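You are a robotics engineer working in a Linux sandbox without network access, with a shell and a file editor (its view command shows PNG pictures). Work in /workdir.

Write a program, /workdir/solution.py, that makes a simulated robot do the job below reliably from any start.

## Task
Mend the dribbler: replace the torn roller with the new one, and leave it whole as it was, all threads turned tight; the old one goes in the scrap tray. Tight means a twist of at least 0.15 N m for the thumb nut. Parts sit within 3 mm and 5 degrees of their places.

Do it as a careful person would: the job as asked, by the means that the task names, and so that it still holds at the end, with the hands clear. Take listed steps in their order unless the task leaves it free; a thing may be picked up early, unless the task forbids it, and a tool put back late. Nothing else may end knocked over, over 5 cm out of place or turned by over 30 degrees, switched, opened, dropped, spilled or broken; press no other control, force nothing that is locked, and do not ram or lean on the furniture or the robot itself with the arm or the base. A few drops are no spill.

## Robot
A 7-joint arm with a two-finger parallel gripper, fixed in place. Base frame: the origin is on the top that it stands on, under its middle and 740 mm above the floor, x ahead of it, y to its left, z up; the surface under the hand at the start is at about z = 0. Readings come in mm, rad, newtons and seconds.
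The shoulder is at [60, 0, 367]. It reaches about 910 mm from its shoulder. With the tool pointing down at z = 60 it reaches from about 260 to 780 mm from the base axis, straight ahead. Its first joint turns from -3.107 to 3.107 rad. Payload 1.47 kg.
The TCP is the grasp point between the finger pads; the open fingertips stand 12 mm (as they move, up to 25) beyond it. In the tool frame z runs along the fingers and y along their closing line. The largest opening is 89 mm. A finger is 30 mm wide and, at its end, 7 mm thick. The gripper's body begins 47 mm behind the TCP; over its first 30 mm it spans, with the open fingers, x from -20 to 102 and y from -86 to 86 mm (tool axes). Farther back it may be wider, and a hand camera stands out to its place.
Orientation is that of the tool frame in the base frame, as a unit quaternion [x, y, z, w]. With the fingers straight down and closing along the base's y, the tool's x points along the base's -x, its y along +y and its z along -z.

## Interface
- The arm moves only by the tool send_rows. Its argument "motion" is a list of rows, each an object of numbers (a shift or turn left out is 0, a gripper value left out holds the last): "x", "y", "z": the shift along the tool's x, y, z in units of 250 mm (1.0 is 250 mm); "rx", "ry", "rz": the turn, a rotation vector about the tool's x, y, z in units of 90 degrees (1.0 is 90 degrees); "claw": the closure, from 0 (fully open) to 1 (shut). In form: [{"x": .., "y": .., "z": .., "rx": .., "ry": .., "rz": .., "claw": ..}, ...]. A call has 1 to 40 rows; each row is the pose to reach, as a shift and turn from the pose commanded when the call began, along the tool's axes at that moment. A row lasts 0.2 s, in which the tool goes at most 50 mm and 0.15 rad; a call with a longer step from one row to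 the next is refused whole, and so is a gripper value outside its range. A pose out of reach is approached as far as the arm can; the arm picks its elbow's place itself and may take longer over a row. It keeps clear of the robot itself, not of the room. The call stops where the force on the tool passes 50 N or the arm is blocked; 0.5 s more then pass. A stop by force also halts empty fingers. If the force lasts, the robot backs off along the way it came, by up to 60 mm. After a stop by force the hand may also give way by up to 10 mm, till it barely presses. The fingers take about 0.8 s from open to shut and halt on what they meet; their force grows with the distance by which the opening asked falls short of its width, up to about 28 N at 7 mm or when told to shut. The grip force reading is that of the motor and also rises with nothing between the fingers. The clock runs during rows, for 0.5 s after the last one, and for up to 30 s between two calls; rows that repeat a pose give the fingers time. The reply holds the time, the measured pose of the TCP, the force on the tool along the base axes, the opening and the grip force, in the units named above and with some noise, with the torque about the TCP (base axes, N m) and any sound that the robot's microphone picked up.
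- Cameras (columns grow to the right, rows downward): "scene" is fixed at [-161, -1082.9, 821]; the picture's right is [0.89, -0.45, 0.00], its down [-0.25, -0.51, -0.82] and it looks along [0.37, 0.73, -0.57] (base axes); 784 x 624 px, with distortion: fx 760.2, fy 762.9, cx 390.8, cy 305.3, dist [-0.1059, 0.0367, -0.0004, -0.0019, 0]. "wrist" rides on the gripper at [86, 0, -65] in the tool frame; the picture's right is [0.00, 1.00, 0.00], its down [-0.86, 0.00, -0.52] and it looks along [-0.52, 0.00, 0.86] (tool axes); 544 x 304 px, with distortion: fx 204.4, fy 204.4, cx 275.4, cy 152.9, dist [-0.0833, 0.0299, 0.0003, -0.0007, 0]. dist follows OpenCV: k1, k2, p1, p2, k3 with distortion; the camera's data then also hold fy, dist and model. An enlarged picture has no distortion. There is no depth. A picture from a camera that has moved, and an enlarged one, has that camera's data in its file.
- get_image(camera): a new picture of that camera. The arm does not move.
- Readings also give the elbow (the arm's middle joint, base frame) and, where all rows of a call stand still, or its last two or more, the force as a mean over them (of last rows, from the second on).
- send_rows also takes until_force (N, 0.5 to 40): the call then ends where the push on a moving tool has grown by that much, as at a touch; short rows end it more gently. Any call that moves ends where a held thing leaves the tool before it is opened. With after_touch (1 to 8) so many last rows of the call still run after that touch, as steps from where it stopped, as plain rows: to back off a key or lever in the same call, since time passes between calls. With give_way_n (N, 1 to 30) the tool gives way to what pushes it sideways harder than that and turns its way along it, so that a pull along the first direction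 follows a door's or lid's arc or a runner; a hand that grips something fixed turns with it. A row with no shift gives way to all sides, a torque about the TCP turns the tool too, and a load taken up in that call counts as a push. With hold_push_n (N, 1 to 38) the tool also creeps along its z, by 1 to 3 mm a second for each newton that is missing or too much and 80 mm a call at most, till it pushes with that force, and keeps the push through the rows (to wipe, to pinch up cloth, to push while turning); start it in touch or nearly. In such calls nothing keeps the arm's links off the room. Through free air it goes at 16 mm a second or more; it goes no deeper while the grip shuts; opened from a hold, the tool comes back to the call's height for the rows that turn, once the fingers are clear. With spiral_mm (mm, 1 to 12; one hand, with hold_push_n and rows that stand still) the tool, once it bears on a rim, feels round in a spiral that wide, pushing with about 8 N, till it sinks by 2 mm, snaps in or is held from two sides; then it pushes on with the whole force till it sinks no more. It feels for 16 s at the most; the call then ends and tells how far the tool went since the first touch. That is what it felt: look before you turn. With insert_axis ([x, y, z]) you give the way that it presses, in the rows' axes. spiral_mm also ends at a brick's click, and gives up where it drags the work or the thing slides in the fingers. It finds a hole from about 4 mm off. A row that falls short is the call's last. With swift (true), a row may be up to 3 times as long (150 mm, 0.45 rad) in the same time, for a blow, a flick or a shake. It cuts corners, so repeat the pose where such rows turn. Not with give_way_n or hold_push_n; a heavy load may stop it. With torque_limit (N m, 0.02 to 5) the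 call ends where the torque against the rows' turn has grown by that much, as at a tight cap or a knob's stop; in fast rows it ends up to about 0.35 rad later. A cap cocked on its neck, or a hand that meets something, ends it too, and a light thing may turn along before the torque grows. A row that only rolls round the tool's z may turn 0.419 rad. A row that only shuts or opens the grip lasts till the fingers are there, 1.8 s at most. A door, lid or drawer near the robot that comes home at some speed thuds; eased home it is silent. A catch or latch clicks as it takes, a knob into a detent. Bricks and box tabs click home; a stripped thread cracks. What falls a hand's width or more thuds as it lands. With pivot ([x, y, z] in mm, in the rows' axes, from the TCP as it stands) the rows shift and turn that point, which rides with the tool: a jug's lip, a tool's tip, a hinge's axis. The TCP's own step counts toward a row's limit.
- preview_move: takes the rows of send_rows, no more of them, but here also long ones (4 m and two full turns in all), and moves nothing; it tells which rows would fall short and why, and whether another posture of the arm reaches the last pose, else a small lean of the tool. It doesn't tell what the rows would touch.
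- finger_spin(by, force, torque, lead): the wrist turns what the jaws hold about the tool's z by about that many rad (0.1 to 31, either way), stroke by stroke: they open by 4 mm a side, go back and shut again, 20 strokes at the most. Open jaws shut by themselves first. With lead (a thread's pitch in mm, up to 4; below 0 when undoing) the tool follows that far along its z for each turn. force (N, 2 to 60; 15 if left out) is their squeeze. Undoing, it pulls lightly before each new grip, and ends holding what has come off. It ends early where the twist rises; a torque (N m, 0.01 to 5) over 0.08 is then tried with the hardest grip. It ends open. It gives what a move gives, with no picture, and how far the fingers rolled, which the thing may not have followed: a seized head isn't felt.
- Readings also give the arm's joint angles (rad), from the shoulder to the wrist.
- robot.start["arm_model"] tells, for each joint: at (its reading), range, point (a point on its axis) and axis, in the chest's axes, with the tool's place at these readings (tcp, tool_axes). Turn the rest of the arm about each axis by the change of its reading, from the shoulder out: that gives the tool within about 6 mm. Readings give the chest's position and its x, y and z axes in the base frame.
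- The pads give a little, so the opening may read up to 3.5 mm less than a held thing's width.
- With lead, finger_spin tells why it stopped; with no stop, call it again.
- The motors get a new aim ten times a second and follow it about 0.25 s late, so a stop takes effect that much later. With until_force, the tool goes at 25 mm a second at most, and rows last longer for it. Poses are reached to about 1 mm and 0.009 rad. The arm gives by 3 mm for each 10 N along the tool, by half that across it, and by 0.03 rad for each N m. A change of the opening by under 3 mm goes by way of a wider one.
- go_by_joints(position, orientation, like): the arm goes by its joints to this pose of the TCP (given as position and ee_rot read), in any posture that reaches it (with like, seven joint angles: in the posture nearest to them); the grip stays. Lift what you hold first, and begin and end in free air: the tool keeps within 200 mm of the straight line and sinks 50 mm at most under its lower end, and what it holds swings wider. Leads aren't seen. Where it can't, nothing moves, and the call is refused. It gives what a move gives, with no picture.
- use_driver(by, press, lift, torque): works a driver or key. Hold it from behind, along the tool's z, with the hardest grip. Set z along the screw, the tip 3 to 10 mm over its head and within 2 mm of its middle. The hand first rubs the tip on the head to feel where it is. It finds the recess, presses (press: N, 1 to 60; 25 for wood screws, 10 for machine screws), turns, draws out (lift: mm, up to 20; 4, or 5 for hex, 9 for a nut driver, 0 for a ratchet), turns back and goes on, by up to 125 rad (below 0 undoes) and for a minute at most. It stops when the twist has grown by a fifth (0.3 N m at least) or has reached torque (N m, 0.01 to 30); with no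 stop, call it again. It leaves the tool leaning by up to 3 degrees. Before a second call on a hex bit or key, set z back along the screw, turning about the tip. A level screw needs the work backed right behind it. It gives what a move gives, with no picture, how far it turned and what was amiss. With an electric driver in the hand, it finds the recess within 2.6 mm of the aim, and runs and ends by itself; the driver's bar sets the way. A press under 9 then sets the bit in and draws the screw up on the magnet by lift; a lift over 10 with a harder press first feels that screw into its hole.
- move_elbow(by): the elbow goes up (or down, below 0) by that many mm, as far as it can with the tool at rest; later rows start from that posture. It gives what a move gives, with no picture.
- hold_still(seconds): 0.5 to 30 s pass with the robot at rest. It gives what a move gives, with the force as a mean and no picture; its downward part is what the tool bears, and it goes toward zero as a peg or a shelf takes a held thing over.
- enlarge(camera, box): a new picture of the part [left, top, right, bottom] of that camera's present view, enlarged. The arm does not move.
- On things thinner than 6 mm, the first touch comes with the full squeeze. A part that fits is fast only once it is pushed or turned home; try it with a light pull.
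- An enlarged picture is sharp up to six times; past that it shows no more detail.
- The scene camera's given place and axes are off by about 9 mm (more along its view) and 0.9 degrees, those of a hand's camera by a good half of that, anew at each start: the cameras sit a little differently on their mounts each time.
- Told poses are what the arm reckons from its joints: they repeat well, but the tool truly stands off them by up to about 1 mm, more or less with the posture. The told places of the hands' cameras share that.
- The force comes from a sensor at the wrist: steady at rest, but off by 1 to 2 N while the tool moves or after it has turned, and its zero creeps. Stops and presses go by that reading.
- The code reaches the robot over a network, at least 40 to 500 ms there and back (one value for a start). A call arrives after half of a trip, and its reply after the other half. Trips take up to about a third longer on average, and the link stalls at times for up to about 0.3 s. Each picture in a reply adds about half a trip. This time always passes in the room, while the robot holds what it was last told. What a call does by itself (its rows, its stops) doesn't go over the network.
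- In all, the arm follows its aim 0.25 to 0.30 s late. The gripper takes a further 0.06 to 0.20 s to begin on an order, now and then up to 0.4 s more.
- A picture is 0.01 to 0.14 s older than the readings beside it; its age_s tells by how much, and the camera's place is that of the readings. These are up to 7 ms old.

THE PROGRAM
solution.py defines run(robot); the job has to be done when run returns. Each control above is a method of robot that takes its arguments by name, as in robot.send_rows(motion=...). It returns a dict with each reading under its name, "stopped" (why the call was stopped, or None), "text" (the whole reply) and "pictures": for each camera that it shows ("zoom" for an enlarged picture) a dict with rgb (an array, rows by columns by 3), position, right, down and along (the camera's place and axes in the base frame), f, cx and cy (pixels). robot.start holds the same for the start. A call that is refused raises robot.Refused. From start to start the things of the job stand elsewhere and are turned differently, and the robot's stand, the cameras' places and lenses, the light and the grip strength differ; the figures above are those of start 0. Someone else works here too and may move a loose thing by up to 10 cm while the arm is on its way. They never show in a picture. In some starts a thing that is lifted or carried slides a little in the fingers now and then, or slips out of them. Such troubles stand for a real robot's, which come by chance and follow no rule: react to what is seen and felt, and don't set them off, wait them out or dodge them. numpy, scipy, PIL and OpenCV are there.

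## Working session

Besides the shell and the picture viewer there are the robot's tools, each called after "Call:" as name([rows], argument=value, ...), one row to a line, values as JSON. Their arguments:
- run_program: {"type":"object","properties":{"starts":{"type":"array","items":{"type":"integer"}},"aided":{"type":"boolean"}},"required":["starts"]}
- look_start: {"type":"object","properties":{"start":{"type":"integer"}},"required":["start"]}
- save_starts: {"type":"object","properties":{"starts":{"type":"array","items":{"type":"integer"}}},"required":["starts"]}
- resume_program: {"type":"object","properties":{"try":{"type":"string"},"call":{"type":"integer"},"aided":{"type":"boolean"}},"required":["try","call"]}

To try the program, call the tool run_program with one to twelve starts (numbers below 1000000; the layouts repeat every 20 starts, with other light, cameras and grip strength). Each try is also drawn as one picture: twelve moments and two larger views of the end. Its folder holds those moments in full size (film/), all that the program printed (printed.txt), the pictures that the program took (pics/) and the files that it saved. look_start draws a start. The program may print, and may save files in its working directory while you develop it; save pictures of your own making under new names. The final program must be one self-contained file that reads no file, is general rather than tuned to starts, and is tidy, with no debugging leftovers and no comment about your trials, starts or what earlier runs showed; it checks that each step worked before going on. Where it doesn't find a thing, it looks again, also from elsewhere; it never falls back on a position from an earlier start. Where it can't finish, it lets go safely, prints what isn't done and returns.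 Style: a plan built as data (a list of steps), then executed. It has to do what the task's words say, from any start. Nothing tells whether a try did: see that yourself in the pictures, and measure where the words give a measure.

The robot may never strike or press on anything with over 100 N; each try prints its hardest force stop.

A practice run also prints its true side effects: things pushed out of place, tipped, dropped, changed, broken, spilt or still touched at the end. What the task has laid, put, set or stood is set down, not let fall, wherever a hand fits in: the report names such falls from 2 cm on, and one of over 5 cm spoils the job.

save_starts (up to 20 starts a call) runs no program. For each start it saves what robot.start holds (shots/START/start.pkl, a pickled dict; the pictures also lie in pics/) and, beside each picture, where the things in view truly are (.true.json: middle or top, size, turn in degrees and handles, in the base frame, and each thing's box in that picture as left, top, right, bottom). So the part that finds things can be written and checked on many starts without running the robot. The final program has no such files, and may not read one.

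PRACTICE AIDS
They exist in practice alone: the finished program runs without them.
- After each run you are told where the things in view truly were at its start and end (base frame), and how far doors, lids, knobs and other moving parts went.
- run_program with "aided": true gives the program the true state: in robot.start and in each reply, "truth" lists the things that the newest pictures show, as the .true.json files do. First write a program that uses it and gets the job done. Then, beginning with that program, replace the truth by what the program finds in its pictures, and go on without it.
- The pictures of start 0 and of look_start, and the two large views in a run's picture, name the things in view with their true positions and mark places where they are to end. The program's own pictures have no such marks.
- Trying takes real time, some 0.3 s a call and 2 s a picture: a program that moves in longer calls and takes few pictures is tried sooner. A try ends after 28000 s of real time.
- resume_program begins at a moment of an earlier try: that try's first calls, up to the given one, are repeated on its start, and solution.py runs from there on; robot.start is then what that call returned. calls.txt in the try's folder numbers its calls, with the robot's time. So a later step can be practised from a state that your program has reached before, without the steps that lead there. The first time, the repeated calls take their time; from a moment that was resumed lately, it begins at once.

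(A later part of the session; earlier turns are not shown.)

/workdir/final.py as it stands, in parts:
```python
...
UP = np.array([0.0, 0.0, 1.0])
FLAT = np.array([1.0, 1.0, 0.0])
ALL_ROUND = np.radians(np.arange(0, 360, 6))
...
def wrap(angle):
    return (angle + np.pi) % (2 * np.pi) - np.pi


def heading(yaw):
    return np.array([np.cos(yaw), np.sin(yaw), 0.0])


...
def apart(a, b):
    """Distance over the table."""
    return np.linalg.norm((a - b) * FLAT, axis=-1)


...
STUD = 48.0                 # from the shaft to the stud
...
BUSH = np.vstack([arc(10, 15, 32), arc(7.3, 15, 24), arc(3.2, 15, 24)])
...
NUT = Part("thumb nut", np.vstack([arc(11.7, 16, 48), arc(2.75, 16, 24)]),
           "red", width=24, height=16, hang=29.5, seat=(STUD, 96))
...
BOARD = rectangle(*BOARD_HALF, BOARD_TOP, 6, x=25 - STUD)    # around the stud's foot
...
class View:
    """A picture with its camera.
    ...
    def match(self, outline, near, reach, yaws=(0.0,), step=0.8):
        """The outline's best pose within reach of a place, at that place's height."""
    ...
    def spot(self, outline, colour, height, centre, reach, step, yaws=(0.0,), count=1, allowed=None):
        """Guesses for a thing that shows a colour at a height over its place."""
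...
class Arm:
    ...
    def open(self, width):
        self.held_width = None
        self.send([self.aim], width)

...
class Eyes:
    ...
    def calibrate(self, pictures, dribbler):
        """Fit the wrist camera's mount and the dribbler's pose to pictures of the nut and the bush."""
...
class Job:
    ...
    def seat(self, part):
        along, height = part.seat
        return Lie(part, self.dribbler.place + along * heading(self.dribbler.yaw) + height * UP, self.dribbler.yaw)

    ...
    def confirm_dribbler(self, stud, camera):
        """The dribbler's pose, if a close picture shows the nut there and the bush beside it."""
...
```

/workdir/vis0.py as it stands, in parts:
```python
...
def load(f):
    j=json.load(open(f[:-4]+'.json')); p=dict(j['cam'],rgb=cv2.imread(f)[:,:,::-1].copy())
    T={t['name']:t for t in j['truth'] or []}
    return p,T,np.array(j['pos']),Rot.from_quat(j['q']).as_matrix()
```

View /workdir/runs/039_start602/film.png

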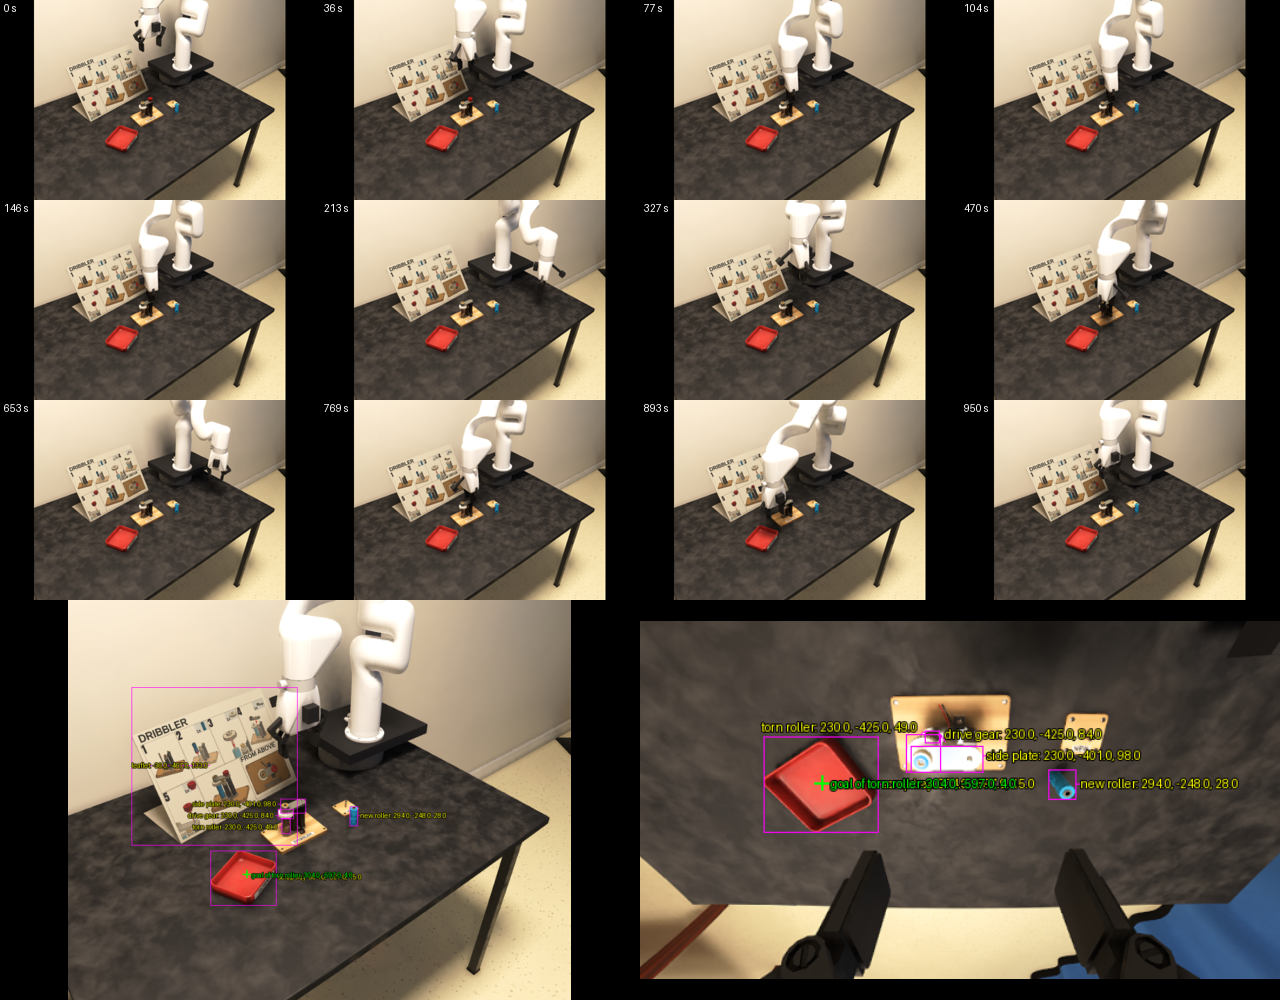

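Call:
run_program(starts=[610,611,612,613,614,615,616,617,618,619])

```text
start 610: the program ran to its end; ended at 1035 s after 585 calls; force stops 0; side effects: none; picture: runs/040_start610/film.png
truly, at the start (base frame, mm): new roller middle [82.0, -473.0, 28.0], turned -166.0 degrees; drive gear middle [220.0, -325.0, 84.0], turned -90.0 degrees; side plate middle [220.0, -349.0, 98.0], turned -90.0 degrees; thumb nut middle [220.0, -373.0, 104.0], turned -90.0 degrees; torn roller middle [220.0, -325.0, 49.0], turned -90.0 degrees; scrap tray top [167.0, -173.0, 4.0], turned -67.0 degrees; leaflet middle [381.0, -471.0, 133.0], turned -94.0 degrees; scrap tray middle [167.0, -173.0, 15.0], turned -67.0 degrees
truly, at the end (base frame, mm): new roller middle [220.0, -325.0, 49.0], turned -77.0 degrees; drive gear middle [220.0, -325.0, 84.0], turned -90.0 degrees; side plate middle [220.0, -349.0, 98.0], turned -90.0 degrees; thumb nut middle [220.0, -373.0, 104.0], turned 108.0 degrees; torn roller middle [185.0, -203.0, 32.0], turned -58.0 degrees; scrap tray top [167.0, -173.0, 4.0], turned -67.0 degrees; leaflet middle [381.0, -471.0, 133.0], turned -94.0 degrees; scrap tray middle [167.0, -173.0, 15.0], turned -67.0 degrees
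measure the dribbler: the views of the dribbler do not agree
fit the new roller: the part slipped out of the fingers
fit the new roller: the fingers closed to 6 mm instead of 20 mm
fit the new roller: the part slipped out of the fingers
start the thumb nut on its thread: the part slipped out of the fingers
start the thumb nut on its thread: the part slipped out of the fingers
The dribbler is mended and the torn roller is in the scrap tray.

start 611: the program ran to its end; ended at 862 s after 497 calls; force stops 0; side effects: none; picture: runs/040_start611/film.png
truly, at the start (base frame, mm): new roller middle [550.0, -344.0, 28.0], turned -107.0 degrees; drive gear middle [492.0, -180.0, 84.0], turned -45.0 degrees; side plate middle [508.0, -197.0, 98.0], turned -45.0 degrees; thumb nut middle [525.0, -214.0, 104.0], turned -45.0 degrees; torn roller middle [492.0, -180.0, 49.0], turned -45.0 degrees; scrap tray top [339.0, -146.0, 4.0], turned -49.0 degrees; scrap tray middle [339.0, -146.0, 15.0], turned -49.0 degrees
truly, at the end (base frame, mm): new roller middle [492.0, -180.0, 49.0], turned -117.0 degrees; drive gear middle [491.0, -180.0, 84.0], turned 106.0 degrees; side plate middle [509.0, -197.0, 98.0], turned -45.0 degrees; thumb nut middle [525.0, -214.0, 104.0], turned 152.0 degrees; torn roller middle [340.0, -145.0, 32.0], turned -27.0 degrees; scrap tray top [340.0, -146.0, 4.0], turned -49.0 degrees; scrap tray middle [340.0, -146.0, 15.0], turned -49.0 degrees; leaflet middle [651.0, 58.0, 133.0], turned -58.0 degrees
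fit the drive gear: the part slipped out of the fingers
draw back: the arm was stopped: stopped in row 1: the held thing left the tool; the commanded pose is now the measured one
fit the drive gear: the fingers closed to 6 mm instead of 37 mm
fit the drive gear: the part slipped out of the fingers
start the thumb nut on its thread: the part slipped out of the fingers
The dribbler is mended and the torn roller is in the scrap tray.

start 612: the program ran to its end; ended at 554 s after 303 calls; force stops 0; side effects: none; picture: runs/040_start612/film.png
truly, at the start (base frame, mm): new roller middle [515.0, -347.0, 28.0], turned -136.0 degrees; drive gear middle [421.0, -251.0, 84.0], turned -45.0 degrees; side plate middle [438.0, -268.0, 98.0], turned -45.0 degrees; thumb nut middle [455.0, -285.0, 104.0], turned -45.0 degrees; torn roller middle [421.0, -251.0, 49.0], turned -45.0 degrees; scrap tray top [218.0, -231.0, 4.0], turned -29.0 degrees; leaflet middle [636.0, -185.0, 133.0], turned -40.0 degrees; scrap tray middle [218.0, -231.0, 15.0], turned -29.0 degrees
truly, at the end (base frame, mm): new roller middle [421.0, -251.0, 49.0], turned -144.0 degrees; drive gear middle [421.0, -251.0, 84.0], turned -45.0 degrees; side plate middle [438.0, -268.0, 98.0], turned -45.0 degrees; thumb nut middle [455.0, -285.0, 104.0], turned 120.0 degrees; torn roller middle [219.0, -230.0, 32.0], turned -56.0 degrees; scrap tray top [219.0, -231.0, 4.0], turned -29.0 degrees; leaflet middle [636.0, -185.0, 133.0], turned -40.0 degrees; scrap tray middle [219.0, -231.0, 15.0], turned -29.0 degrees
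The dribbler is mended and the torn roller is in the scrap tray.

start 613: the program ran to its end; ended at 431 s after 293 calls; force stops 0; side effects: none; picture: runs/040_start613/film.png
truly, at the start (base frame, mm): new roller middle [611.0, -77.0, 28.0], turned 141.0 degrees; drive gear middle [491.0, -110.0, 84.0], turned -45.0 degrees; side plate middle [508.0, -127.0, 98.0], turned -45.0 degrees; thumb nut middle [525.0, -144.0, 104.0], turned -45.0 degrees; torn roller middle [491.0, -110.0, 49.0], turned -45.0 degrees; scrap tray top [364.0, -56.0, 4.0], turned -45.0 degrees; leaflet middle [693.0, 74.0, 133.0], turned -49.0 degrees; scrap tray middle [364.0, -56.0, 15.0], turned -45.0 degrees
truly, at the end (base frame, mm): new roller middle [492.0, -110.0, 49.0], turned 132.0 degrees; drive gear middle [492.0, -109.0, 84.0], turned -46.0 degrees; side plate middle [509.0, -127.0, 98.0], turned -45.0 degrees; thumb nut middle [525.0, -144.0, 104.0], turned 59.0 degrees; torn roller middle [364.0, -54.0, 32.0], turned -11.0 degrees; scrap tray top [364.0, -56.0, 4.0], turned -45.0 degrees; scrap tray middle [364.0, -56.0, 15.0], turned -45.0 degrees; leaflet middle [693.0, 74.0, 133.0], turned -49.0 degrees
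The dribbler is mended and the torn roller is in the scrap tray.

start 614: the program ran to its end; ended at 501 s after 296 calls; force stops 0; side effects: none; picture: runs/040_start614/film.png
truly, at the start (base frame, mm): new roller middle [452.0, -31.0, 28.0], turned -68.0 degrees; drive gear middle [375.0, 170.0, 84.0], turned 0.0 degrees; side plate middle [399.0, 170.0, 98.0], turned 0.0 degrees; thumb nut middle [423.0, 170.0, 104.0], turned 0.0 degrees; torn roller middle [375.0, 170.0, 49.0], turned 0.0 degrees; scrap tray top [227.0, 184.0, 4.0], turned 7.0 degrees; scrap tray middle [227.0, 184.0, 15.0], turned 7.0 degrees; leaflet middle [352.0, 384.0, 133.0], turned -1.0 degrees
truly, at the end (base frame, mm): new roller middle [375.0, 170.0, 49.0], turned -64.0 degrees; drive gear middle [375.0, 170.0, 84.0], turned 0.0 degrees; side plate middle [399.0, 170.0, 98.0], turned 0.0 degrees; thumb nut middle [423.0, 170.0, 104.0], turned 165.0 degrees; torn roller middle [245.0, 209.0, 32.0], turned 49.0 degrees; scrap tray top [227.0, 184.0, 4.0], turned 7.0 degrees; leaflet middle [352.0, 384.0, 133.0], turned -1.0 degrees; scrap tray middle [227.0, 184.0, 15.0], turned 7.0 degrees
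The dribbler is mended and the torn roller is in the scrap tray.

start 615: the program ran to its end; ended at 607 s after 353 calls; force stops 0; side effects: none; picture: runs/040_start615/film.png
truly, at the start (base frame, mm): new roller middle [547.0, -60.0, 28.0], turned 30.0 degrees; drive gear middle [456.0, -145.0, 84.0], turned -45.0 degrees; side plate middle [473.0, -162.0, 98.0], turned -45.0 degrees; thumb nut middle [490.0, -179.0, 104.0], turned -45.0 degrees; torn roller middle [456.0, -145.0, 49.0], turned -45.0 degrees; scrap tray top [302.0, -70.0, 4.0], turned -84.0 degrees; leaflet middle [649.0, 59.0, 133.0], turned -52.0 degrees; scrap tray middle [302.0, -70.0, 15.0], turned -84.0 degrees
truly, at the end (base frame, mm): new roller middle [456.0, -145.0, 49.0], turned 1.0 degrees; drive gear middle [456.0, -145.0, 84.0], turned -41.0 degrees; side plate middle [473.0, -162.0, 98.0], turned -45.0 degrees; thumb nut middle [490.0, -179.0, 104.0], turned 122.0 degrees; torn roller middle [329.0, -77.0, 32.0], turned -24.0 degrees; scrap tray top [302.0, -70.0, 4.0], turned -84.0 degrees; scrap tray middle [302.0, -70.0, 15.0], turned -84.0 degrees; leaflet middle [649.0, 59.0, 133.0], turned -52.0 degrees
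fit the side plate: the part slipped out of the fingers
fit the side plate: the fingers closed to 6 mm instead of 20 mm
The dribbler is mended and the torn roller is in the scrap tray.

start 616: the program ran to its end; ended at 601 s after 333 calls; force stops 0; side effects: none; picture: runs/040_start616/film.png
truly, at the start (base frame, mm): new roller middle [648.0, -145.0, 28.0], turned -27.0 degrees; drive gear middle [456.0, -145.0, 84.0], turned -45.0 degrees; side plate middle [473.0, -162.0, 98.0], turned -45.0 degrees; thumb nut middle [490.0, -179.0, 104.0], turned -45.0 degrees; torn roller middle [456.0, -145.0, 49.0], turned -45.0 degrees; scrap tray top [404.0, 1.0, 4.0], turned -21.0 degrees; scrap tray middle [404.0, 1.0, 15.0], turned -21.0 degrees; leaflet middle [587.0, 115.0, 133.0], turned -47.0 degrees
truly, at the end (base frame, mm): new roller middle [456.0, -144.0, 49.0], turned -75.0 degrees; drive gear middle [457.0, -145.0, 84.0], turned -7.0 degrees; side plate middle [474.0, -162.0, 98.0], turned -45.0 degrees; thumb nut middle [490.0, -179.0, 104.0], turned 108.0 degrees; torn roller middle [404.0, 1.0, 32.0], turned -2.0 degrees; scrap tray top [404.0, 1.0, 4.0], turned -21.0 degrees; scrap tray middle [404.0, 1.0, 15.0], turned -21.0 degrees; leaflet middle [587.0, 115.0, 133.0], turned -47.0 degrees
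The dribbler is mended and the torn roller is in the scrap tray.

start 617: the program ran to its end; ended at 671 s after 357 calls; force stops 0; side effects: none; picture: runs/040_start617/film.png
truly, at the start (base frame, mm): new roller middle [320.0, -121.0, 28.0], turned -169.0 degrees; drive gear middle [456.0, -74.0, 84.0], turned -45.0 degrees; side plate middle [473.0, -91.0, 98.0], turned -45.0 degrees; thumb nut middle [490.0, -108.0, 104.0], turned -45.0 degrees; torn roller middle [456.0, -74.0, 49.0], turned -45.0 degrees; scrap tray top [343.0, 71.0, 4.0], turned -45.0 degrees
truly, at the end (base frame, mm): new roller middle [456.0, -74.0, 49.0], turned 171.0 degrees; drive gear middle [456.0, -74.0, 84.0], turned -49.0 degrees; side plate middle [473.0, -91.0, 98.0], turned -45.0 degrees; thumb nut middle [490.0, -108.0, 104.0], turned -135.0 degrees; torn roller middle [346.0, 74.0, 32.0], turned 14.0 degrees; scrap tray top [343.0, 71.0, 4.0], turned -45.0 degrees; leaflet middle [567.0, 104.0, 133.0], turned -42.0 degrees; scrap tray middle [343.0, 71.0, 15.0], turned -45.0 degrees
fit the drive gear: the part slipped out of the fingers
fit the drive gear: the fingers closed to 6 mm instead of 37 mm
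The dribbler is mended and the torn roller is in the scrap tray.

start 618: the program ran to its end; ended at 518 s after 327 calls; force stops 0; side effects: none; picture: runs/040_start618/film.png
truly, at the start (base frame, mm): new roller middle [341.0, -194.0, 28.0], turned 87.0 degrees; drive gear middle [385.0, -74.0, 84.0], turned -45.0 degrees; side plate middle [402.0, -91.0, 98.0], turned -45.0 degrees; thumb nut middle [419.0, -108.0, 104.0], turned -45.0 degrees; torn roller middle [385.0, -74.0, 49.0], turned -45.0 degrees; leaflet middle [517.0, 131.0, 133.0], turned -32.0 degrees
truly, at the end (base frame, mm): new roller middle [385.0, -74.0, 49.0], turned 77.0 degrees; drive gear middle [386.0, -74.0, 84.0], turned -27.0 degrees; side plate middle [403.0, -91.0, 98.0], turned -45.0 degrees; thumb nut middle [419.0, -108.0, 104.0], turned -133.0 degrees; torn roller middle [246.0, 98.0, 32.0], turned 27.0 degrees; scrap tray top [216.0, 81.0, 4.0], turned -61.0 degrees; leaflet middle [517.0, 131.0, 133.0], turned -32.0 degrees; scrap tray middle [216.0, 81.0, 15.0], turned -61.0 degrees
The dribbler is mended and the torn roller is in the scrap tray.

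start 619: the program ran to its end; ended at 460 s after 292 calls; force stops 0; side effects: none; picture: runs/040_start619/film.png
truly, at the start (base frame, mm): new roller middle [432.0, 123.0, 28.0], turned -147.0 degrees; drive gear middle [491.0, 251.0, 84.0], turned -135.0 degrees; side plate middle [474.0, 234.0, 98.0], turned -135.0 degrees; thumb nut middle [457.0, 217.0, 104.0], turned -135.0 degrees; torn roller middle [491.0, 251.0, 49.0], turned -135.0 degrees; scrap tray top [602.0, 379.0, 4.0], turned -172.0 degrees
truly, at the end (base frame, mm): new roller middle [491.0, 251.0, 49.0], turned -22.0 degrees; drive gear middle [492.0, 251.0, 84.0], turned -135.0 degrees; side plate middle [475.0, 235.0, 98.0], turned -136.0 degrees; thumb nut middle [457.0, 217.0, 104.0], turned 37.0 degrees; torn roller middle [583.0, 367.0, 32.0], turned -145.0 degrees; scrap tray top [603.0, 380.0, 4.0], turned -172.0 degrees; leaflet middle [645.0, 105.0, 133.0], turned -128.0 degrees; scrap tray middle [603.0, 380.0, 15.0], turned -172.0 degrees
The dribbler is mended and the torn roller is in the scrap tray.
```

```bash
cd /workdir && cmp final.py solution.py && cat mont.py | head -30; ls runs/040_start610/pics | head -20; ls runs/040_start610/pics | wc -l
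```

```text
import sys,numpy as np
from PIL import Image
def mont(files,out,cols=2,w=None):
    ims=[Image.open(f).convert('RGB') for f in files]
    if w: ims=[i.resize((w,int(i.height*w/i.width)),Image.LANCZOS) for i in ims]
    W=max(i.width for i in ims);H=max(i.height for i in ims)
    rows=(len(ims)+cols-1)//cols
    M=Image.new('RGB',(W*cols,H*rows))
    for k,i in enumerate(ims): M.paste(i,((k%cols)*W,(k//cols)*H))
    M.save(out)
if __name__=='__main__':
    mont(sys.argv[4:],sys.argv[1],int(sys.argv[2]),int(sys.argv[3]) or None)
000_scene.json
000_scene.png
000_wrist.json
000_wrist.png
002_scene.json
002_scene.png
003_zoom.json
003_zoom.png
009_wrist.json
009_wrist.png
012_wrist.json
012_wrist.png
015_wrist.json
015_wrist.png
016_zoom.json
016_zoom.png
019_zoom.json
019_zoom.png
026_wrist.json
026_wrist.png
240
```

View /workdir/runs/040_start610/film.png

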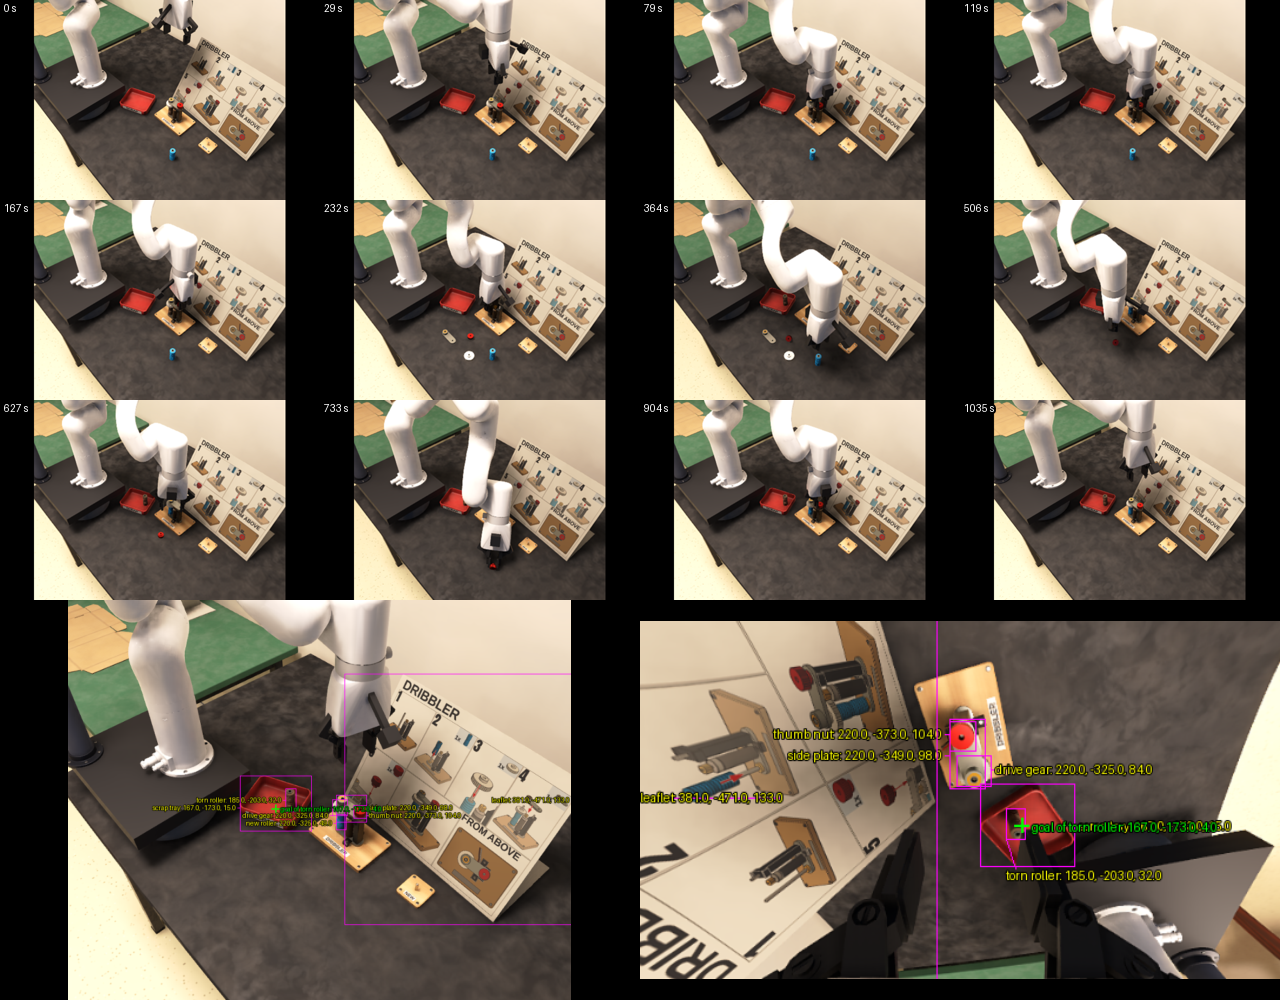

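```bash
cd /workdir && head -50 runs/040_start610/calls.txt | tr '\n' ';'; echo; ls runs/040_start610/pics/*.png | head -24 | xargs -n1 basename | tr '\n' ' '; echo; ls runs/039_start603/pics/*.png | head -24 | xargs -n1 basename| tr '\n' ' '; python3 mont.py /tmp/a.png 4 400 $(ls runs/040_start610/pics/*.png | sed -n 3,14p) $(ls runs/039_start603/pics/*.png | sed -n 3,14p)
```

```text
1 1.0 s send_rows;2 1.1 s get_image;3 1.9 s enlarge;4 3.0 s send_rows;5 6.4 s go_by_joints;6 7.3 s send_rows;7 8.1 s send_rows;8 8.2 s get_image;9 10.1 s send_rows;10 10.9 s send_rows;11 11.1 s get_image;12 12.6 s send_rows;13 12.7 s get_image;14 12.9 s enlarge;15 14.5 s send_rows;16 15.4 s send_rows;17 15.5 s enlarge;18 17.0 s send_rows;19 18.5 s send_rows;20 19.5 s go_by_joints;21 20.7 s send_rows;22 21.6 s send_rows;23 21.7 s get_image;24 23.2 s send_rows;25 24.1 s send_rows;26 24.2 s get_image;27 26.3 s send_rows;28 26.4 s get_image;29 26.6 s enlarge;30 28.4 s send_rows;31 29.3 s send_rows;32 29.4 s enlarge;33 33.5 s send_rows;34 34.4 s send_rows;35 34.5 s enlarge;36 38.4 s send_rows;37 39.2 s send_rows;38 39.4 s enlarge;39 43.3 s send_rows;40 44.2 s send_rows;41 44.3 s enlarge;42 50.4 s send_rows;43 50.5 s get_image;44 50.7 s enlarge;45 55.2 s send_rows;46 56.0 s send_rows;47 58.3 s send_rows;48 59.6 s send_rows;49 61.2 s send_rows;50 64.3 s send_rows;
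000_scene.png 000_wrist.png 002_scene.png 003_zoom.png 009_wrist.png 012_wrist.png 015_wrist.png 016_zoom.png 019_zoom.png 026_wrist.png 030_wrist.png 032_wrist.png 033_zoom.png 037_zoom.png 041_zoom.png 044_zoom.png 048_zoom.png 051_wrist.png 052_zoom.png 152_zoom.png 166_zoom.png 181_zoom.png 191_wrist.png 200_wrist.png 
000_scene.png 000_wrist.png 002_scene.png 003_zoom.png 009_wrist.png 013_wrist.png 015_wrist.png 016_zoom.png 020_zoom.png 027_wrist.png 031_wrist.png 033_wrist.png 034_zoom.png 037_wrist.png 038_zoom.png 042_zoom.png 046_zoom.png 050_zoom.png 054_zoom.png 057_wrist.png 058_zoom.png 158_zoom.png 173_zoom.png 187_zoom.png 
```

View /tmp/a.png

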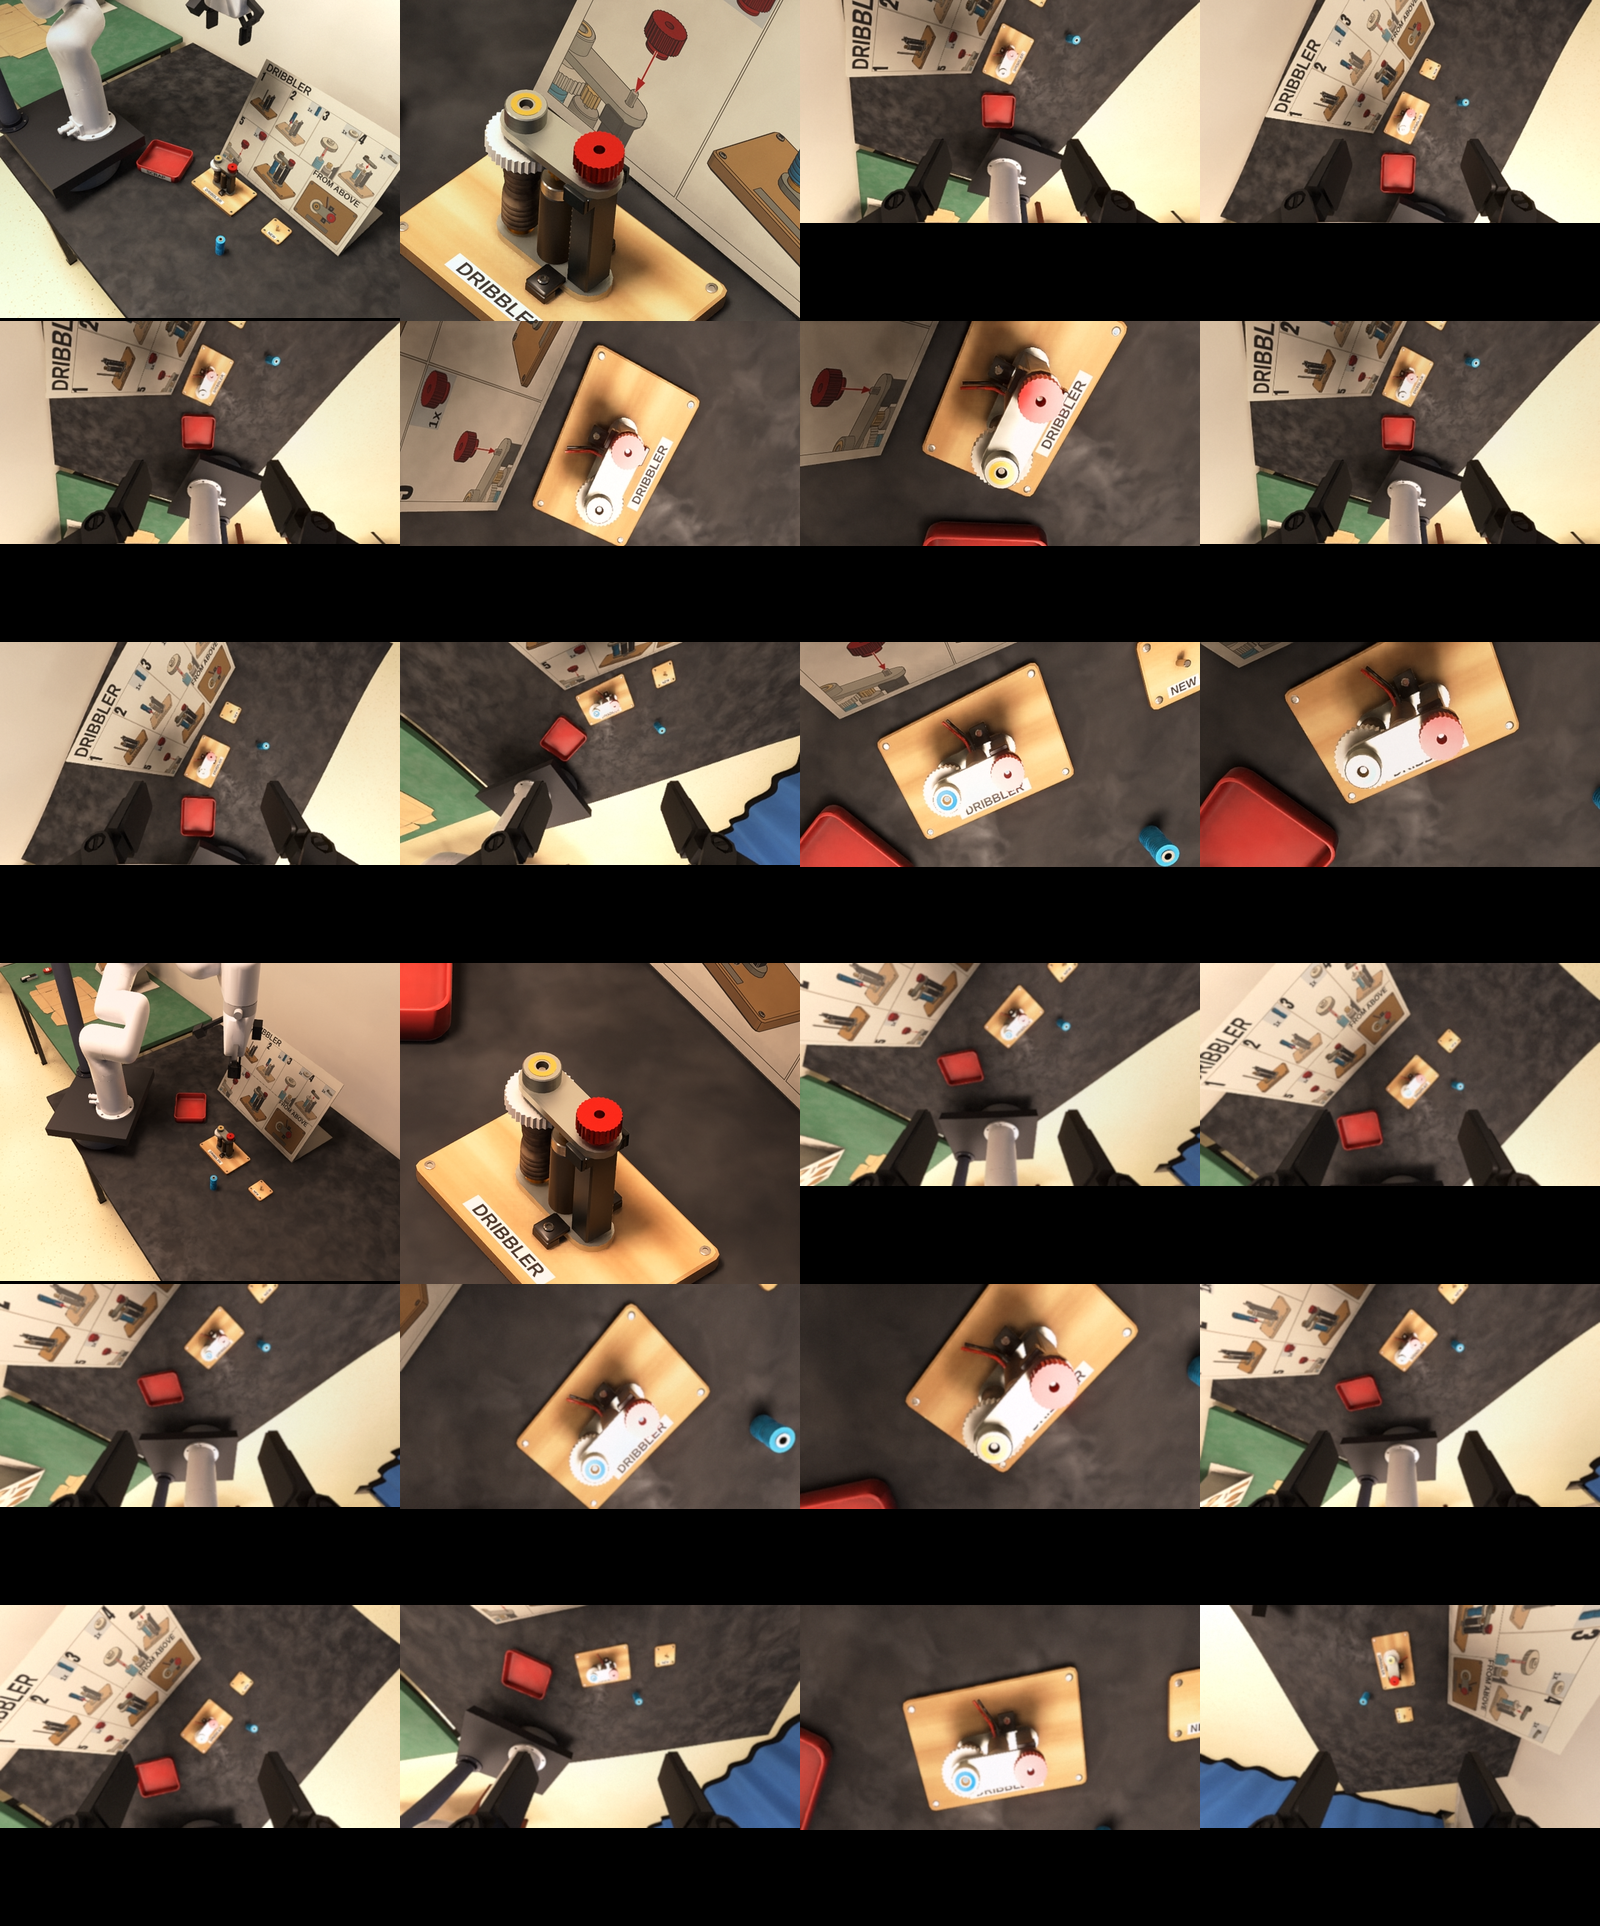

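```bash
cd /workdir && for d in runs/0[1-4]*_start*; do n=$(grep -c -E "^(measure the dribbler|find the|check the dribbler)" $d/printed.txt 2>/dev/null); [ "$n" != 0 ] && echo "$d: $(grep -E '^(measure the dribbler|find the|check the dribbler)' $d/printed.txt | tr '\n' '|')"; done; ls -d runs/0[1-4]*_start* | wc -l
```

```text
runs/014_start117: measure the dribbler: the dribbler is not under the hand|
runs/039_start603: measure the dribbler: the views of the dribbler do not agree|
runs/040_start610: measure the dribbler: the views of the dribbler do not agree|
156
```

```bash
cd /workdir && grep -l "do not agree" runs/*/printed.txt; cat runs/040_start610/pics/019_zoom.json | head -40; cat > cal610.py <<'EOF'
import json,sys,numpy as np
from PIL import Image
from final import *
def pic(f):
    d=json.load(open(f+'.json')); d={k:(np.array(v) if isinstance(v,list) else v) for k,v in d.items()}
    d['rgb']=np.array(Image.open(f+'.png').convert('RGB')); return d
for run,fs,shaft,yaw in (('040_start610',['016','019','033','037','041','044','048'],(220,-325),-90),('039_start603',['016','020','034','038','042','046','050','054'],(421,-39),-45)):
    for f in fs:
        v=View(pic(f'runs/{run}/pics/{f}_zoom'),np.zeros(9))
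        s=np.array([*shaft,0.]); y=np.radians(yaw)
        n=v.match(NUT.outline,s+STUD*heading(y)+96*UP,14); b=v.match(BUSH,s+91*UP,14)
        print(run,f,'nut',(n.place-s-STUD*heading(y)).round(1)[:2],round(n.score,2),'bush',(b.place-s).round(1)[:2],round(b.score,2),'d',round(apart(n.place,b.place),2))
EOF
python3 cal610.py
```

```text
runs/039_start603/printed.txt
runs/040_start610/printed.txt
{"position": [258.9, -417.7, 324.4], "right": [-0.9024, -0.4308, -0.0001], "down": [-0.3692, 0.7733, 0.5154], "along": [-0.2219, 0.4653, -0.857], "f": 572.7, "cx": 275.7, "cy": 273.7, "age_s": 0.103}040_start610 016 nut [-4.4 -1.2] 0.62 bush [-4.7 -2.2] 0.45 d 47.05
040_start610 019 nut [-2.7 -1.3] 0.66 bush [-2.9 -3. ] 0.82 d 46.36
040_start610 033 nut [-1.5 -3.4] 0.5 bush [-1.7 -4.2] 0.69 d 47.16
040_start610 037 nut [-0.5 -1.9] 0.63 bush [-0.5 -3.7] 0.59 d 46.16
040_start610 041 nut [2.7 6.1] 0.7 bush [2.5 3.2] 0.76 d 45.13
040_start610 044 nut [ 1.5 -1.8] 0.75 bush [ 1.4 -4.6] 0.82 d 45.21
040_start610 048 nut [-5.3  2.1] 0.74 bush [-5.3 -0.2] 0.84 d 45.68
039_start603 016 nut [5.  2.3] 0.63 bush [4.7 2.8] 0.68 d 48.56
039_start603 020 nut [3.8 2.1] 0.74 bush [3.3 2.9] 0.72 d 48.92
039_start603 034 nut [2.6 4.2] 0.62 bush [2.1 4.7] 0.72 d 48.7
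039_start603 038 nut [-3.9  0.2] 0.85 bush [-4.2  0.7] 0.87 d 48.55
039_start603 042 nut [1.6 3.3] 0.79 bush [1.1 4.2] 0.67 d 48.98
039_start603 046 nut [-0.5 -3.4] 0.82 bush [-1.9 -2. ] 0.73 d 49.97
039_start603 050 nut [0.5 2. ] 0.83 bush [-0.7  3.5] 0.79 d 49.84
039_start603 054 nut [ 5.5 -0.9] 0.87 bush [ 4.1 -0. ] 0.87 d 49.57
```

```bash
cd /workdir && cat > cal610b.py <<'EOF'
import json,sys,numpy as np
from PIL import Image
import final
from final import *
def pic(f):
    d=json.load(open(f+'.json')); d={k:(np.array(v) if isinstance(v,list) else v) for k,v in d.items()}
    d['rgb']=np.array(Image.open(f+'.png').convert('RGB')); return d
om=View.match
def m(self,outline,near,reach,*a,**k):
    r=om(self,outline,near,reach,*a,**k); print('   match',len(outline),near.round(1),reach,'->',r.place.round(1),round(r.score,2)); return r
View.match=m
for run,f0,f1,shaft,yaw in (('040_start610','016','019',(220,-325),-90),('039_start603','016','020',(421,-39),-45)):
    e=Eyes.__new__(Eyes); e.corrections={'wrist':np.zeros(9)}
    j=Job.__new__(Job); j.eyes=e
    e.zoom=lambda *a:View(pic(f'runs/{run}/pics/{f0}_zoom'),np.zeros(9))
    s=np.array([*shaft,0.]); y=np.radians(yaw)
    d=j.confirm_dribbler(s+STUD*heading(y),'wrist'); print(run,d and (d.place,np.degrees(d.yaw)))
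    try: print(e.calibrate([pic(f'runs/{run}/pics/{f1}_zoom')],d))
    except Failure as x: print(x)
EOF
python3 cal610b.py
```

```text
   match 72 [ 220. -373.   96.] 20 -> [ 215.6 -374.2   96. ] 0.62
040_start610 (array([ 214.77164307, -328.62878418,    0.        ]), np.float64(-88.9949139947458))
   match 72 [ 215.6 -376.6   96. ] 14 -> [ 217.3 -374.4   96. ] 0.66
   match 80 [ 214.8 -328.6   91. ] 14 -> [ 217. -328.   91.] 0.82
   match 72 [ 217.2 -375.5   96. ] 5 -> [ 217.3 -375.6   96. ] 0.73
   match 80 [ 216.9 -327.5   91. ] 5 -> [ 217.  -327.5   91. ] 0.84
Pose(place=array([ 217.01618255, -327.51580278,    0.        ]), yaw=np.float64(-1.5655605352515092))
   match 72 [454.9 -72.9  96. ] 20 -> [459.9 -70.6  96. ] 0.63
039_start603 (array([425.49265443, -36.22178346,   0.        ]), np.float64(-45.00000000000002))
   match 72 [459.4 -70.2  96. ] 14 -> [458.8 -70.9  96. ] 0.74
   match 80 [425.5 -36.2  91. ] 14 -> [424.3 -36.1  91. ] 0.72
   match 72 [458.5 -70.3  96. ] 5 -> [458.5 -70.3  96. ] 0.73
   match 80 [424.7 -36.3  91. ] 5 -> [424.7 -36.3  91. ] 0.71
Pose(place=array([424.67787556, -36.26096011,   0.        ]), yaw=np.float64(-0.7891539921217267))
```

```bash
cd /workdir && cat > cal610c.py <<'EOF'
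import json,sys,numpy as np
from PIL import Image
import final
from final import *
def pic(f):
    d=json.load(open(f+'.json')); d={k:(np.array(v) if isinstance(v,list) else v) for k,v in d.items()}
    d['rgb']=np.array(Image.open(f+'.png').convert('RGB')); return d
om=View.match
def m(self,outline,near,reach,*a,**k):
    r=om(self,outline,near,reach,*a,**k); print('   match',len(outline),near.round(1),reach,'->',r.place.round(1),round(r.score,2)); return r
View.match=m
og=View.guesses
def g(self,outline,places,yaws,blur,count):
    r=og(self,outline,places,yaws,blur,count); print('      guesses',len(outline),[(x.place.round(1).tolist(),round(np.degrees(x.yaw)),round(float(x.score),2)) for x in r[:2]]); return r
View.guesses=g
for run,fw,f0,f1,shaft,yaw in (('040_start610','015','016','019',(220,-325),-90),('039_start603','015','016','020',(421,-39),-45)):
    e=Eyes.__new__(Eyes); e.corrections={'wrist':np.zeros(9)}
    j=Job.__new__(Job); j.eyes=e
    s=np.array([*shaft,0.]); y=np.radians(yaw)
    print(run,'true stud',s+STUD*heading(y))
    sc=View(pic(f'runs/{run}/pics/002_scene'),np.zeros(9))
    gs=sc.spot(BOARD,'red',108,np.zeros(3),750,5,ALL_ROUND,8)
    e.zoom=lambda *a:View(pic(f'runs/{run}/pics/003_zoom'),np.zeros(9))
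    j.dribbler=j.confirm_dribbler(gs[0].place,'scene'); print(j.dribbler)
    gs=View(pic(f'runs/{run}/pics/{fw}_wrist'),np.zeros(9)).spot(BOARD,"red",108,j.seat(NUT).place*FLAT,70,3,j.dribbler.yaw+np.radians(np.arange(-24,25,4)))
    e.zoom=lambda *a:View(pic(f'runs/{run}/pics/{f0}_zoom'),np.zeros(9))
    d=j.confirm_dribbler(gs[0].place,'wrist'); print(run,d and (d.place,np.degrees(d.yaw)))
    try: print(e.calibrate([pic(f'runs/{run}/pics/{f1}_zoom')],d))
    except Failure as x: print(x)
EOF
python3 cal610c.py
```

```text
040_start610 true stud [ 220. -373.    0.]
      guesses 64 [([225.0, -370.0, 0.0], 270, 0.78), ([170.0, -190.0, 0.0], 288, 0.61)]
      guesses 72 [([225.0, -369.2, 96.0], 0, 0.93)]
   match 72 [ 225. -370.   96.] 20 -> [ 224.8 -369.6   96. ] 0.93
      guesses 80 [([224.8, -321.6, 91.0], 0, 0.92)]
Pose(place=array([ 224.81760559, -321.57321625,    0.        ]), yaw=np.float64(-1.5707963267948966))
      guesses 64 [([236.8, -375.6, 0.0], -90, 0.68)]
      guesses 72 [([240.0, -374.8, 96.0], 0, 0.46)]
   match 72 [ 236.8 -375.6   96. ] 20 -> [ 240.3 -374.5   96. ] 0.51
      guesses 80 [([215.5, -328.9, 91.0], 0, 0.52)]
040_start610 (array([ 215.45462007, -328.88576646,    0.        ]), np.float64(-61.460014812040036))
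      guesses 72 [([243.2, -359.1, 96.0], 0, 0.3)]
   match 72 [ 238.4 -371.1   96. ] 14 -> [ 242.8 -359.    96. ] 0.3
      guesses 80 [([217.1, -328.1, 91.0], 0, 0.82)]
   match 80 [ 215.5 -328.9   91. ] 14 -> [ 217.1 -328.    91. ] 0.83
      guesses 72 [([238.4, -375.0, 96.0], 0, 0.16)]
   match 72 [ 240.  -370.2   96. ] 5 -> [ 238.6 -376.1   96. ] 0.24
      guesses 80 [([217.1, -328.0, 91.0], 0, 0.83)]
   match 80 [ 217.1 -328.    91. ] 5 -> [ 217.1 -328.    91. ] 0.83
the views of the dribbler do not agree
039_start603 true stud [454.9411255 -72.9411255   0.       ]
      guesses 64 [([300.0, 145.0, 0.0], 276, 0.78), ([460.0, -40.0, 0.0], 318, 0.74)]
      guesses 72 []
   match 72 [300. 145.  96.] 20 -> [300. 145.  96.] 0.0
      guesses 80 []
NoneTraceback (most recent call last):
  File "/workdir/cal610c.py", line 25, in <module>
    gs=View(pic(f'runs/{run}/pics/{fw}_wrist'),np.zeros(9)).spot(BOARD,"red",108,j.seat(NUT).place*FLAT,70,3,j.dribbler.yaw+np.radians(np.arange(-24,25,4)))
                                                                                 ~~~~~~^^^^^
  File "/workdir/final.py", line 790, in seat
    return Lie(part, self.dribbler.place + along * heading(self.dribbler.yaw) + height * UP, self.dribbler.yaw)
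                     ^^^^^^^^^^^^^^^^^^^
AttributeError: 'NoneType' object has no attribute 'place'
```

```bash
cd /workdir && cat > brd.py <<'EOF'
import json,sys,glob,os,re,numpy as np
from multiprocessing import Pool
from PIL import Image
from final import *
L={0:(270,-275,-90),1:(385,-145,-45),2:(230,-425,90),3:(421,-39,-45),4:(325,170,0),5:(527,-145,-45),6:(491,-109,-45),7:(492,-180,-45),8:(170,-325,-90),9:(527,-145,-45),10:(220,-325,-90),11:(492,-180,-45),12:(421,-251,-45),13:(491,-110,-45),14:(375,170,0),15:(456,-145,-45),16:(456,-145,-45),17:(456,-74,-45),18:(385,-74,-45),19:(491,251,-135)}
def pic(f):
    d=json.load(open(f+'.json')); d={k:(np.array(v) if isinstance(v,list) else v) for k,v in d.items()}
    d['rgb']=np.array(Image.open(f+'.png').convert('RGB')); return d
def one(d):
    n=int(d.split('start')[1]); x,y,a=L[n%20]; a=np.radians(a); stud=np.array([x,y,0.])+STUD*heading(a)
    fs=sorted(f[:-4] for f in glob.glob(d+'/pics/0[0-2]*_wrist.png'))
    zs=sorted(f[:-4] for f in glob.glob(d+'/pics/0[0-2]*_zoom.png'))
    zs=[z for z in zs if pic(z)['position'][2]<600 and abs(pic(z)['position'][2]-465)<12 and apart(pic(z)['position'],stud)<140]
    if not zs: return None
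    fs=[f for f in fs if f<zs[0]]
    v=View(pic(fs[-1]),np.zeros(9))
    r=np.random.default_rng(n); near=stud+r.uniform(-30,30,3)*FLAT; yaws=a+np.radians(r.uniform(-8,8)+np.arange(-24,25,4))
    g=v.spot(BOARD,'red',108,near,70,3,yaws); m=v.match(BOARD,near,70,yaws,step=3)
    return d,(apart(g[0].place,stud) if g else 99),apart(m.place,stud),np.degrees(wrap(m.yaw-a)),m.score
if __name__=='__main__':
    R=[r for r in Pool(4).map(one,sorted(glob.glob('runs/0[1-4]*_start*'))) if r]
    print(len(R)); A=np.array([r[1:] for r in R])
    print('old err pct',np.percentile(A[:,0],[50,90,97,100]).round(1),'new',np.percentile(A[:,1],[50,90,97,100]).round(1),'yaw',abs(A[:,2]).max().round(1),'score',np.percentile(A[:,3],[0,5,50]).round(2))
    for r in R:
        if r[1]>12 or r[2]>12: print(r[0],np.round(r[1:],2))
EOF
time python3 brd.py
```

```text
136
old err pct [11.4 20.7 22.8 35.9] new [ 4.9 10.7 12.1 13.6] yaw 0.9 score [0.95 0.96 0.98]
runs/014_start103 [18.55  8.79  0.33  0.97]
runs/014_start111 [15.89  6.22  0.88  0.98]
runs/014_start112 [23.63  9.95 -0.31  0.98]
runs/014_start113 [16.03  2.64  0.18  0.98]
runs/014_start117 [16.49  4.29 -0.27  0.97]
runs/014_start124 [20.79  6.3   0.43  0.98]
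runs/014_start147 [26.43  2.54  0.43  0.98]
runs/015_start117 [20.68  4.3  -0.23  0.97]
runs/015_start204 [12.91  3.58  0.63  0.98]
runs/015_start207 [22.15  3.24 -0.2   0.98]
runs/015_start209 [12.19  4.1  -0.46  0.97]
runs/015_start219 [13.41 11.93  0.19  0.98]
runs/017_start200 [12.89  6.67 -0.5   0.98]
runs/017_start204 [12.91  3.59  0.42  0.98]
runs/017_start210 [11.84 12.08 -0.64  0.98]
runs/017_start223 [19.3   9.31 -0.09  0.98]
runs/017_start228 [15.96  4.4   0.52  0.98]
runs/017_start231 [15.46  9.57 -0.29  0.98]
runs/017_start233 [13.74 13.17 -0.4   0.98]
runs/017_start236 [13.82  4.89  0.06  0.98]
runs/017_start238 [13.95  5.5  -0.65  0.98]
runs/019_start300 [17.1   9.98  0.03  0.98]
runs/021_start2 [11.29 12.55 -0.04  0.96]
runs/024_start219 [13.41 11.91  0.2   0.98]
runs/024_start403 [17.79  4.02  0.08  0.98]
runs/024_start405 [12.47  6.85 -0.56  0.98]
runs/024_start408 [14.17  6.1   0.4   0.98]
runs/024_start411 [21.97  4.28 -0.29  0.98]
runs/027_start238 [16.64  5.74 -0.56  0.98]
runs/027_start406 [17.2   3.15 -0.28  0.96]
runs/027_start429 [13.12  7.01 -0.37  0.98]
runs/027_start437 [21.52 10.96 -0.41  0.97]
runs/028_start445 [13.59  6.27  0.35  0.99]
runs/028_start456 [16.5   4.71  0.28  0.98]
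runs/029_start456 [16.5   5.54  0.33  0.98]
runs/030_start468 [14.68  1.74 -0.44  0.99]
runs/030_start510 [19.54  2.79 -0.21  0.97]
runs/030_start516 [14.18  0.83 -0.14  0.97]
runs/030_start527 [24.12  9.87  0.64  0.98]
runs/032_start510 [22.51  2.82 -0.06  0.97]
runs/032_start543 [14.51  4.36  0.35  0.97]
runs/032_start546 [13.32  8.37 -0.22  0.98]
runs/033_start510 [22.51  2.74  0.05  0.97]
runs/034_start560 [17.39 10.07 -0.24  0.98]
runs/034_start571 [14.25  3.42 -0.02  0.98]
runs/035_start571 [14.25  3.56 -0.06  0.98]
runs/036_start581 [21.18  1.4  -0.84  0.98]
runs/036_start583 [13.55  4.9   0.2   0.98]
runs/036_start589 [20.94 13.19  0.35  0.98]
runs/036_start592 [ 1.795e+01  6.150e+00 -1.000e-02  9.800e-01]
runs/036_start597 [17.23 11.93 -0.14  0.97]
runs/038_start597 [ 2.018e+01  1.189e+01 -1.000e-02  9.800e-01]
runs/039_start601 [13.96  4.34 -0.24  0.98]
runs/039_start603 [35.95  7.16 -0.2   0.97]
runs/039_start606 [19.55 13.65  0.26  0.96]
runs/039_start607 [2.284e+01 5.850e+00 2.000e-02 9.800e-01]
runs/040_start610 [15.05  4.89 -0.02  0.98]
runs/040_start612 [15.66  4.88  0.49  0.98]
runs/040_start613 [14.18  5.82  0.33  0.98]
runs/040_start615 [17.62 11.61 -0.39  0.98]
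runs/040_start616 [21.76  4.26  0.34  0.98]
real	0m36.900s
user	0m59.619s
sys	0m8.456s
```

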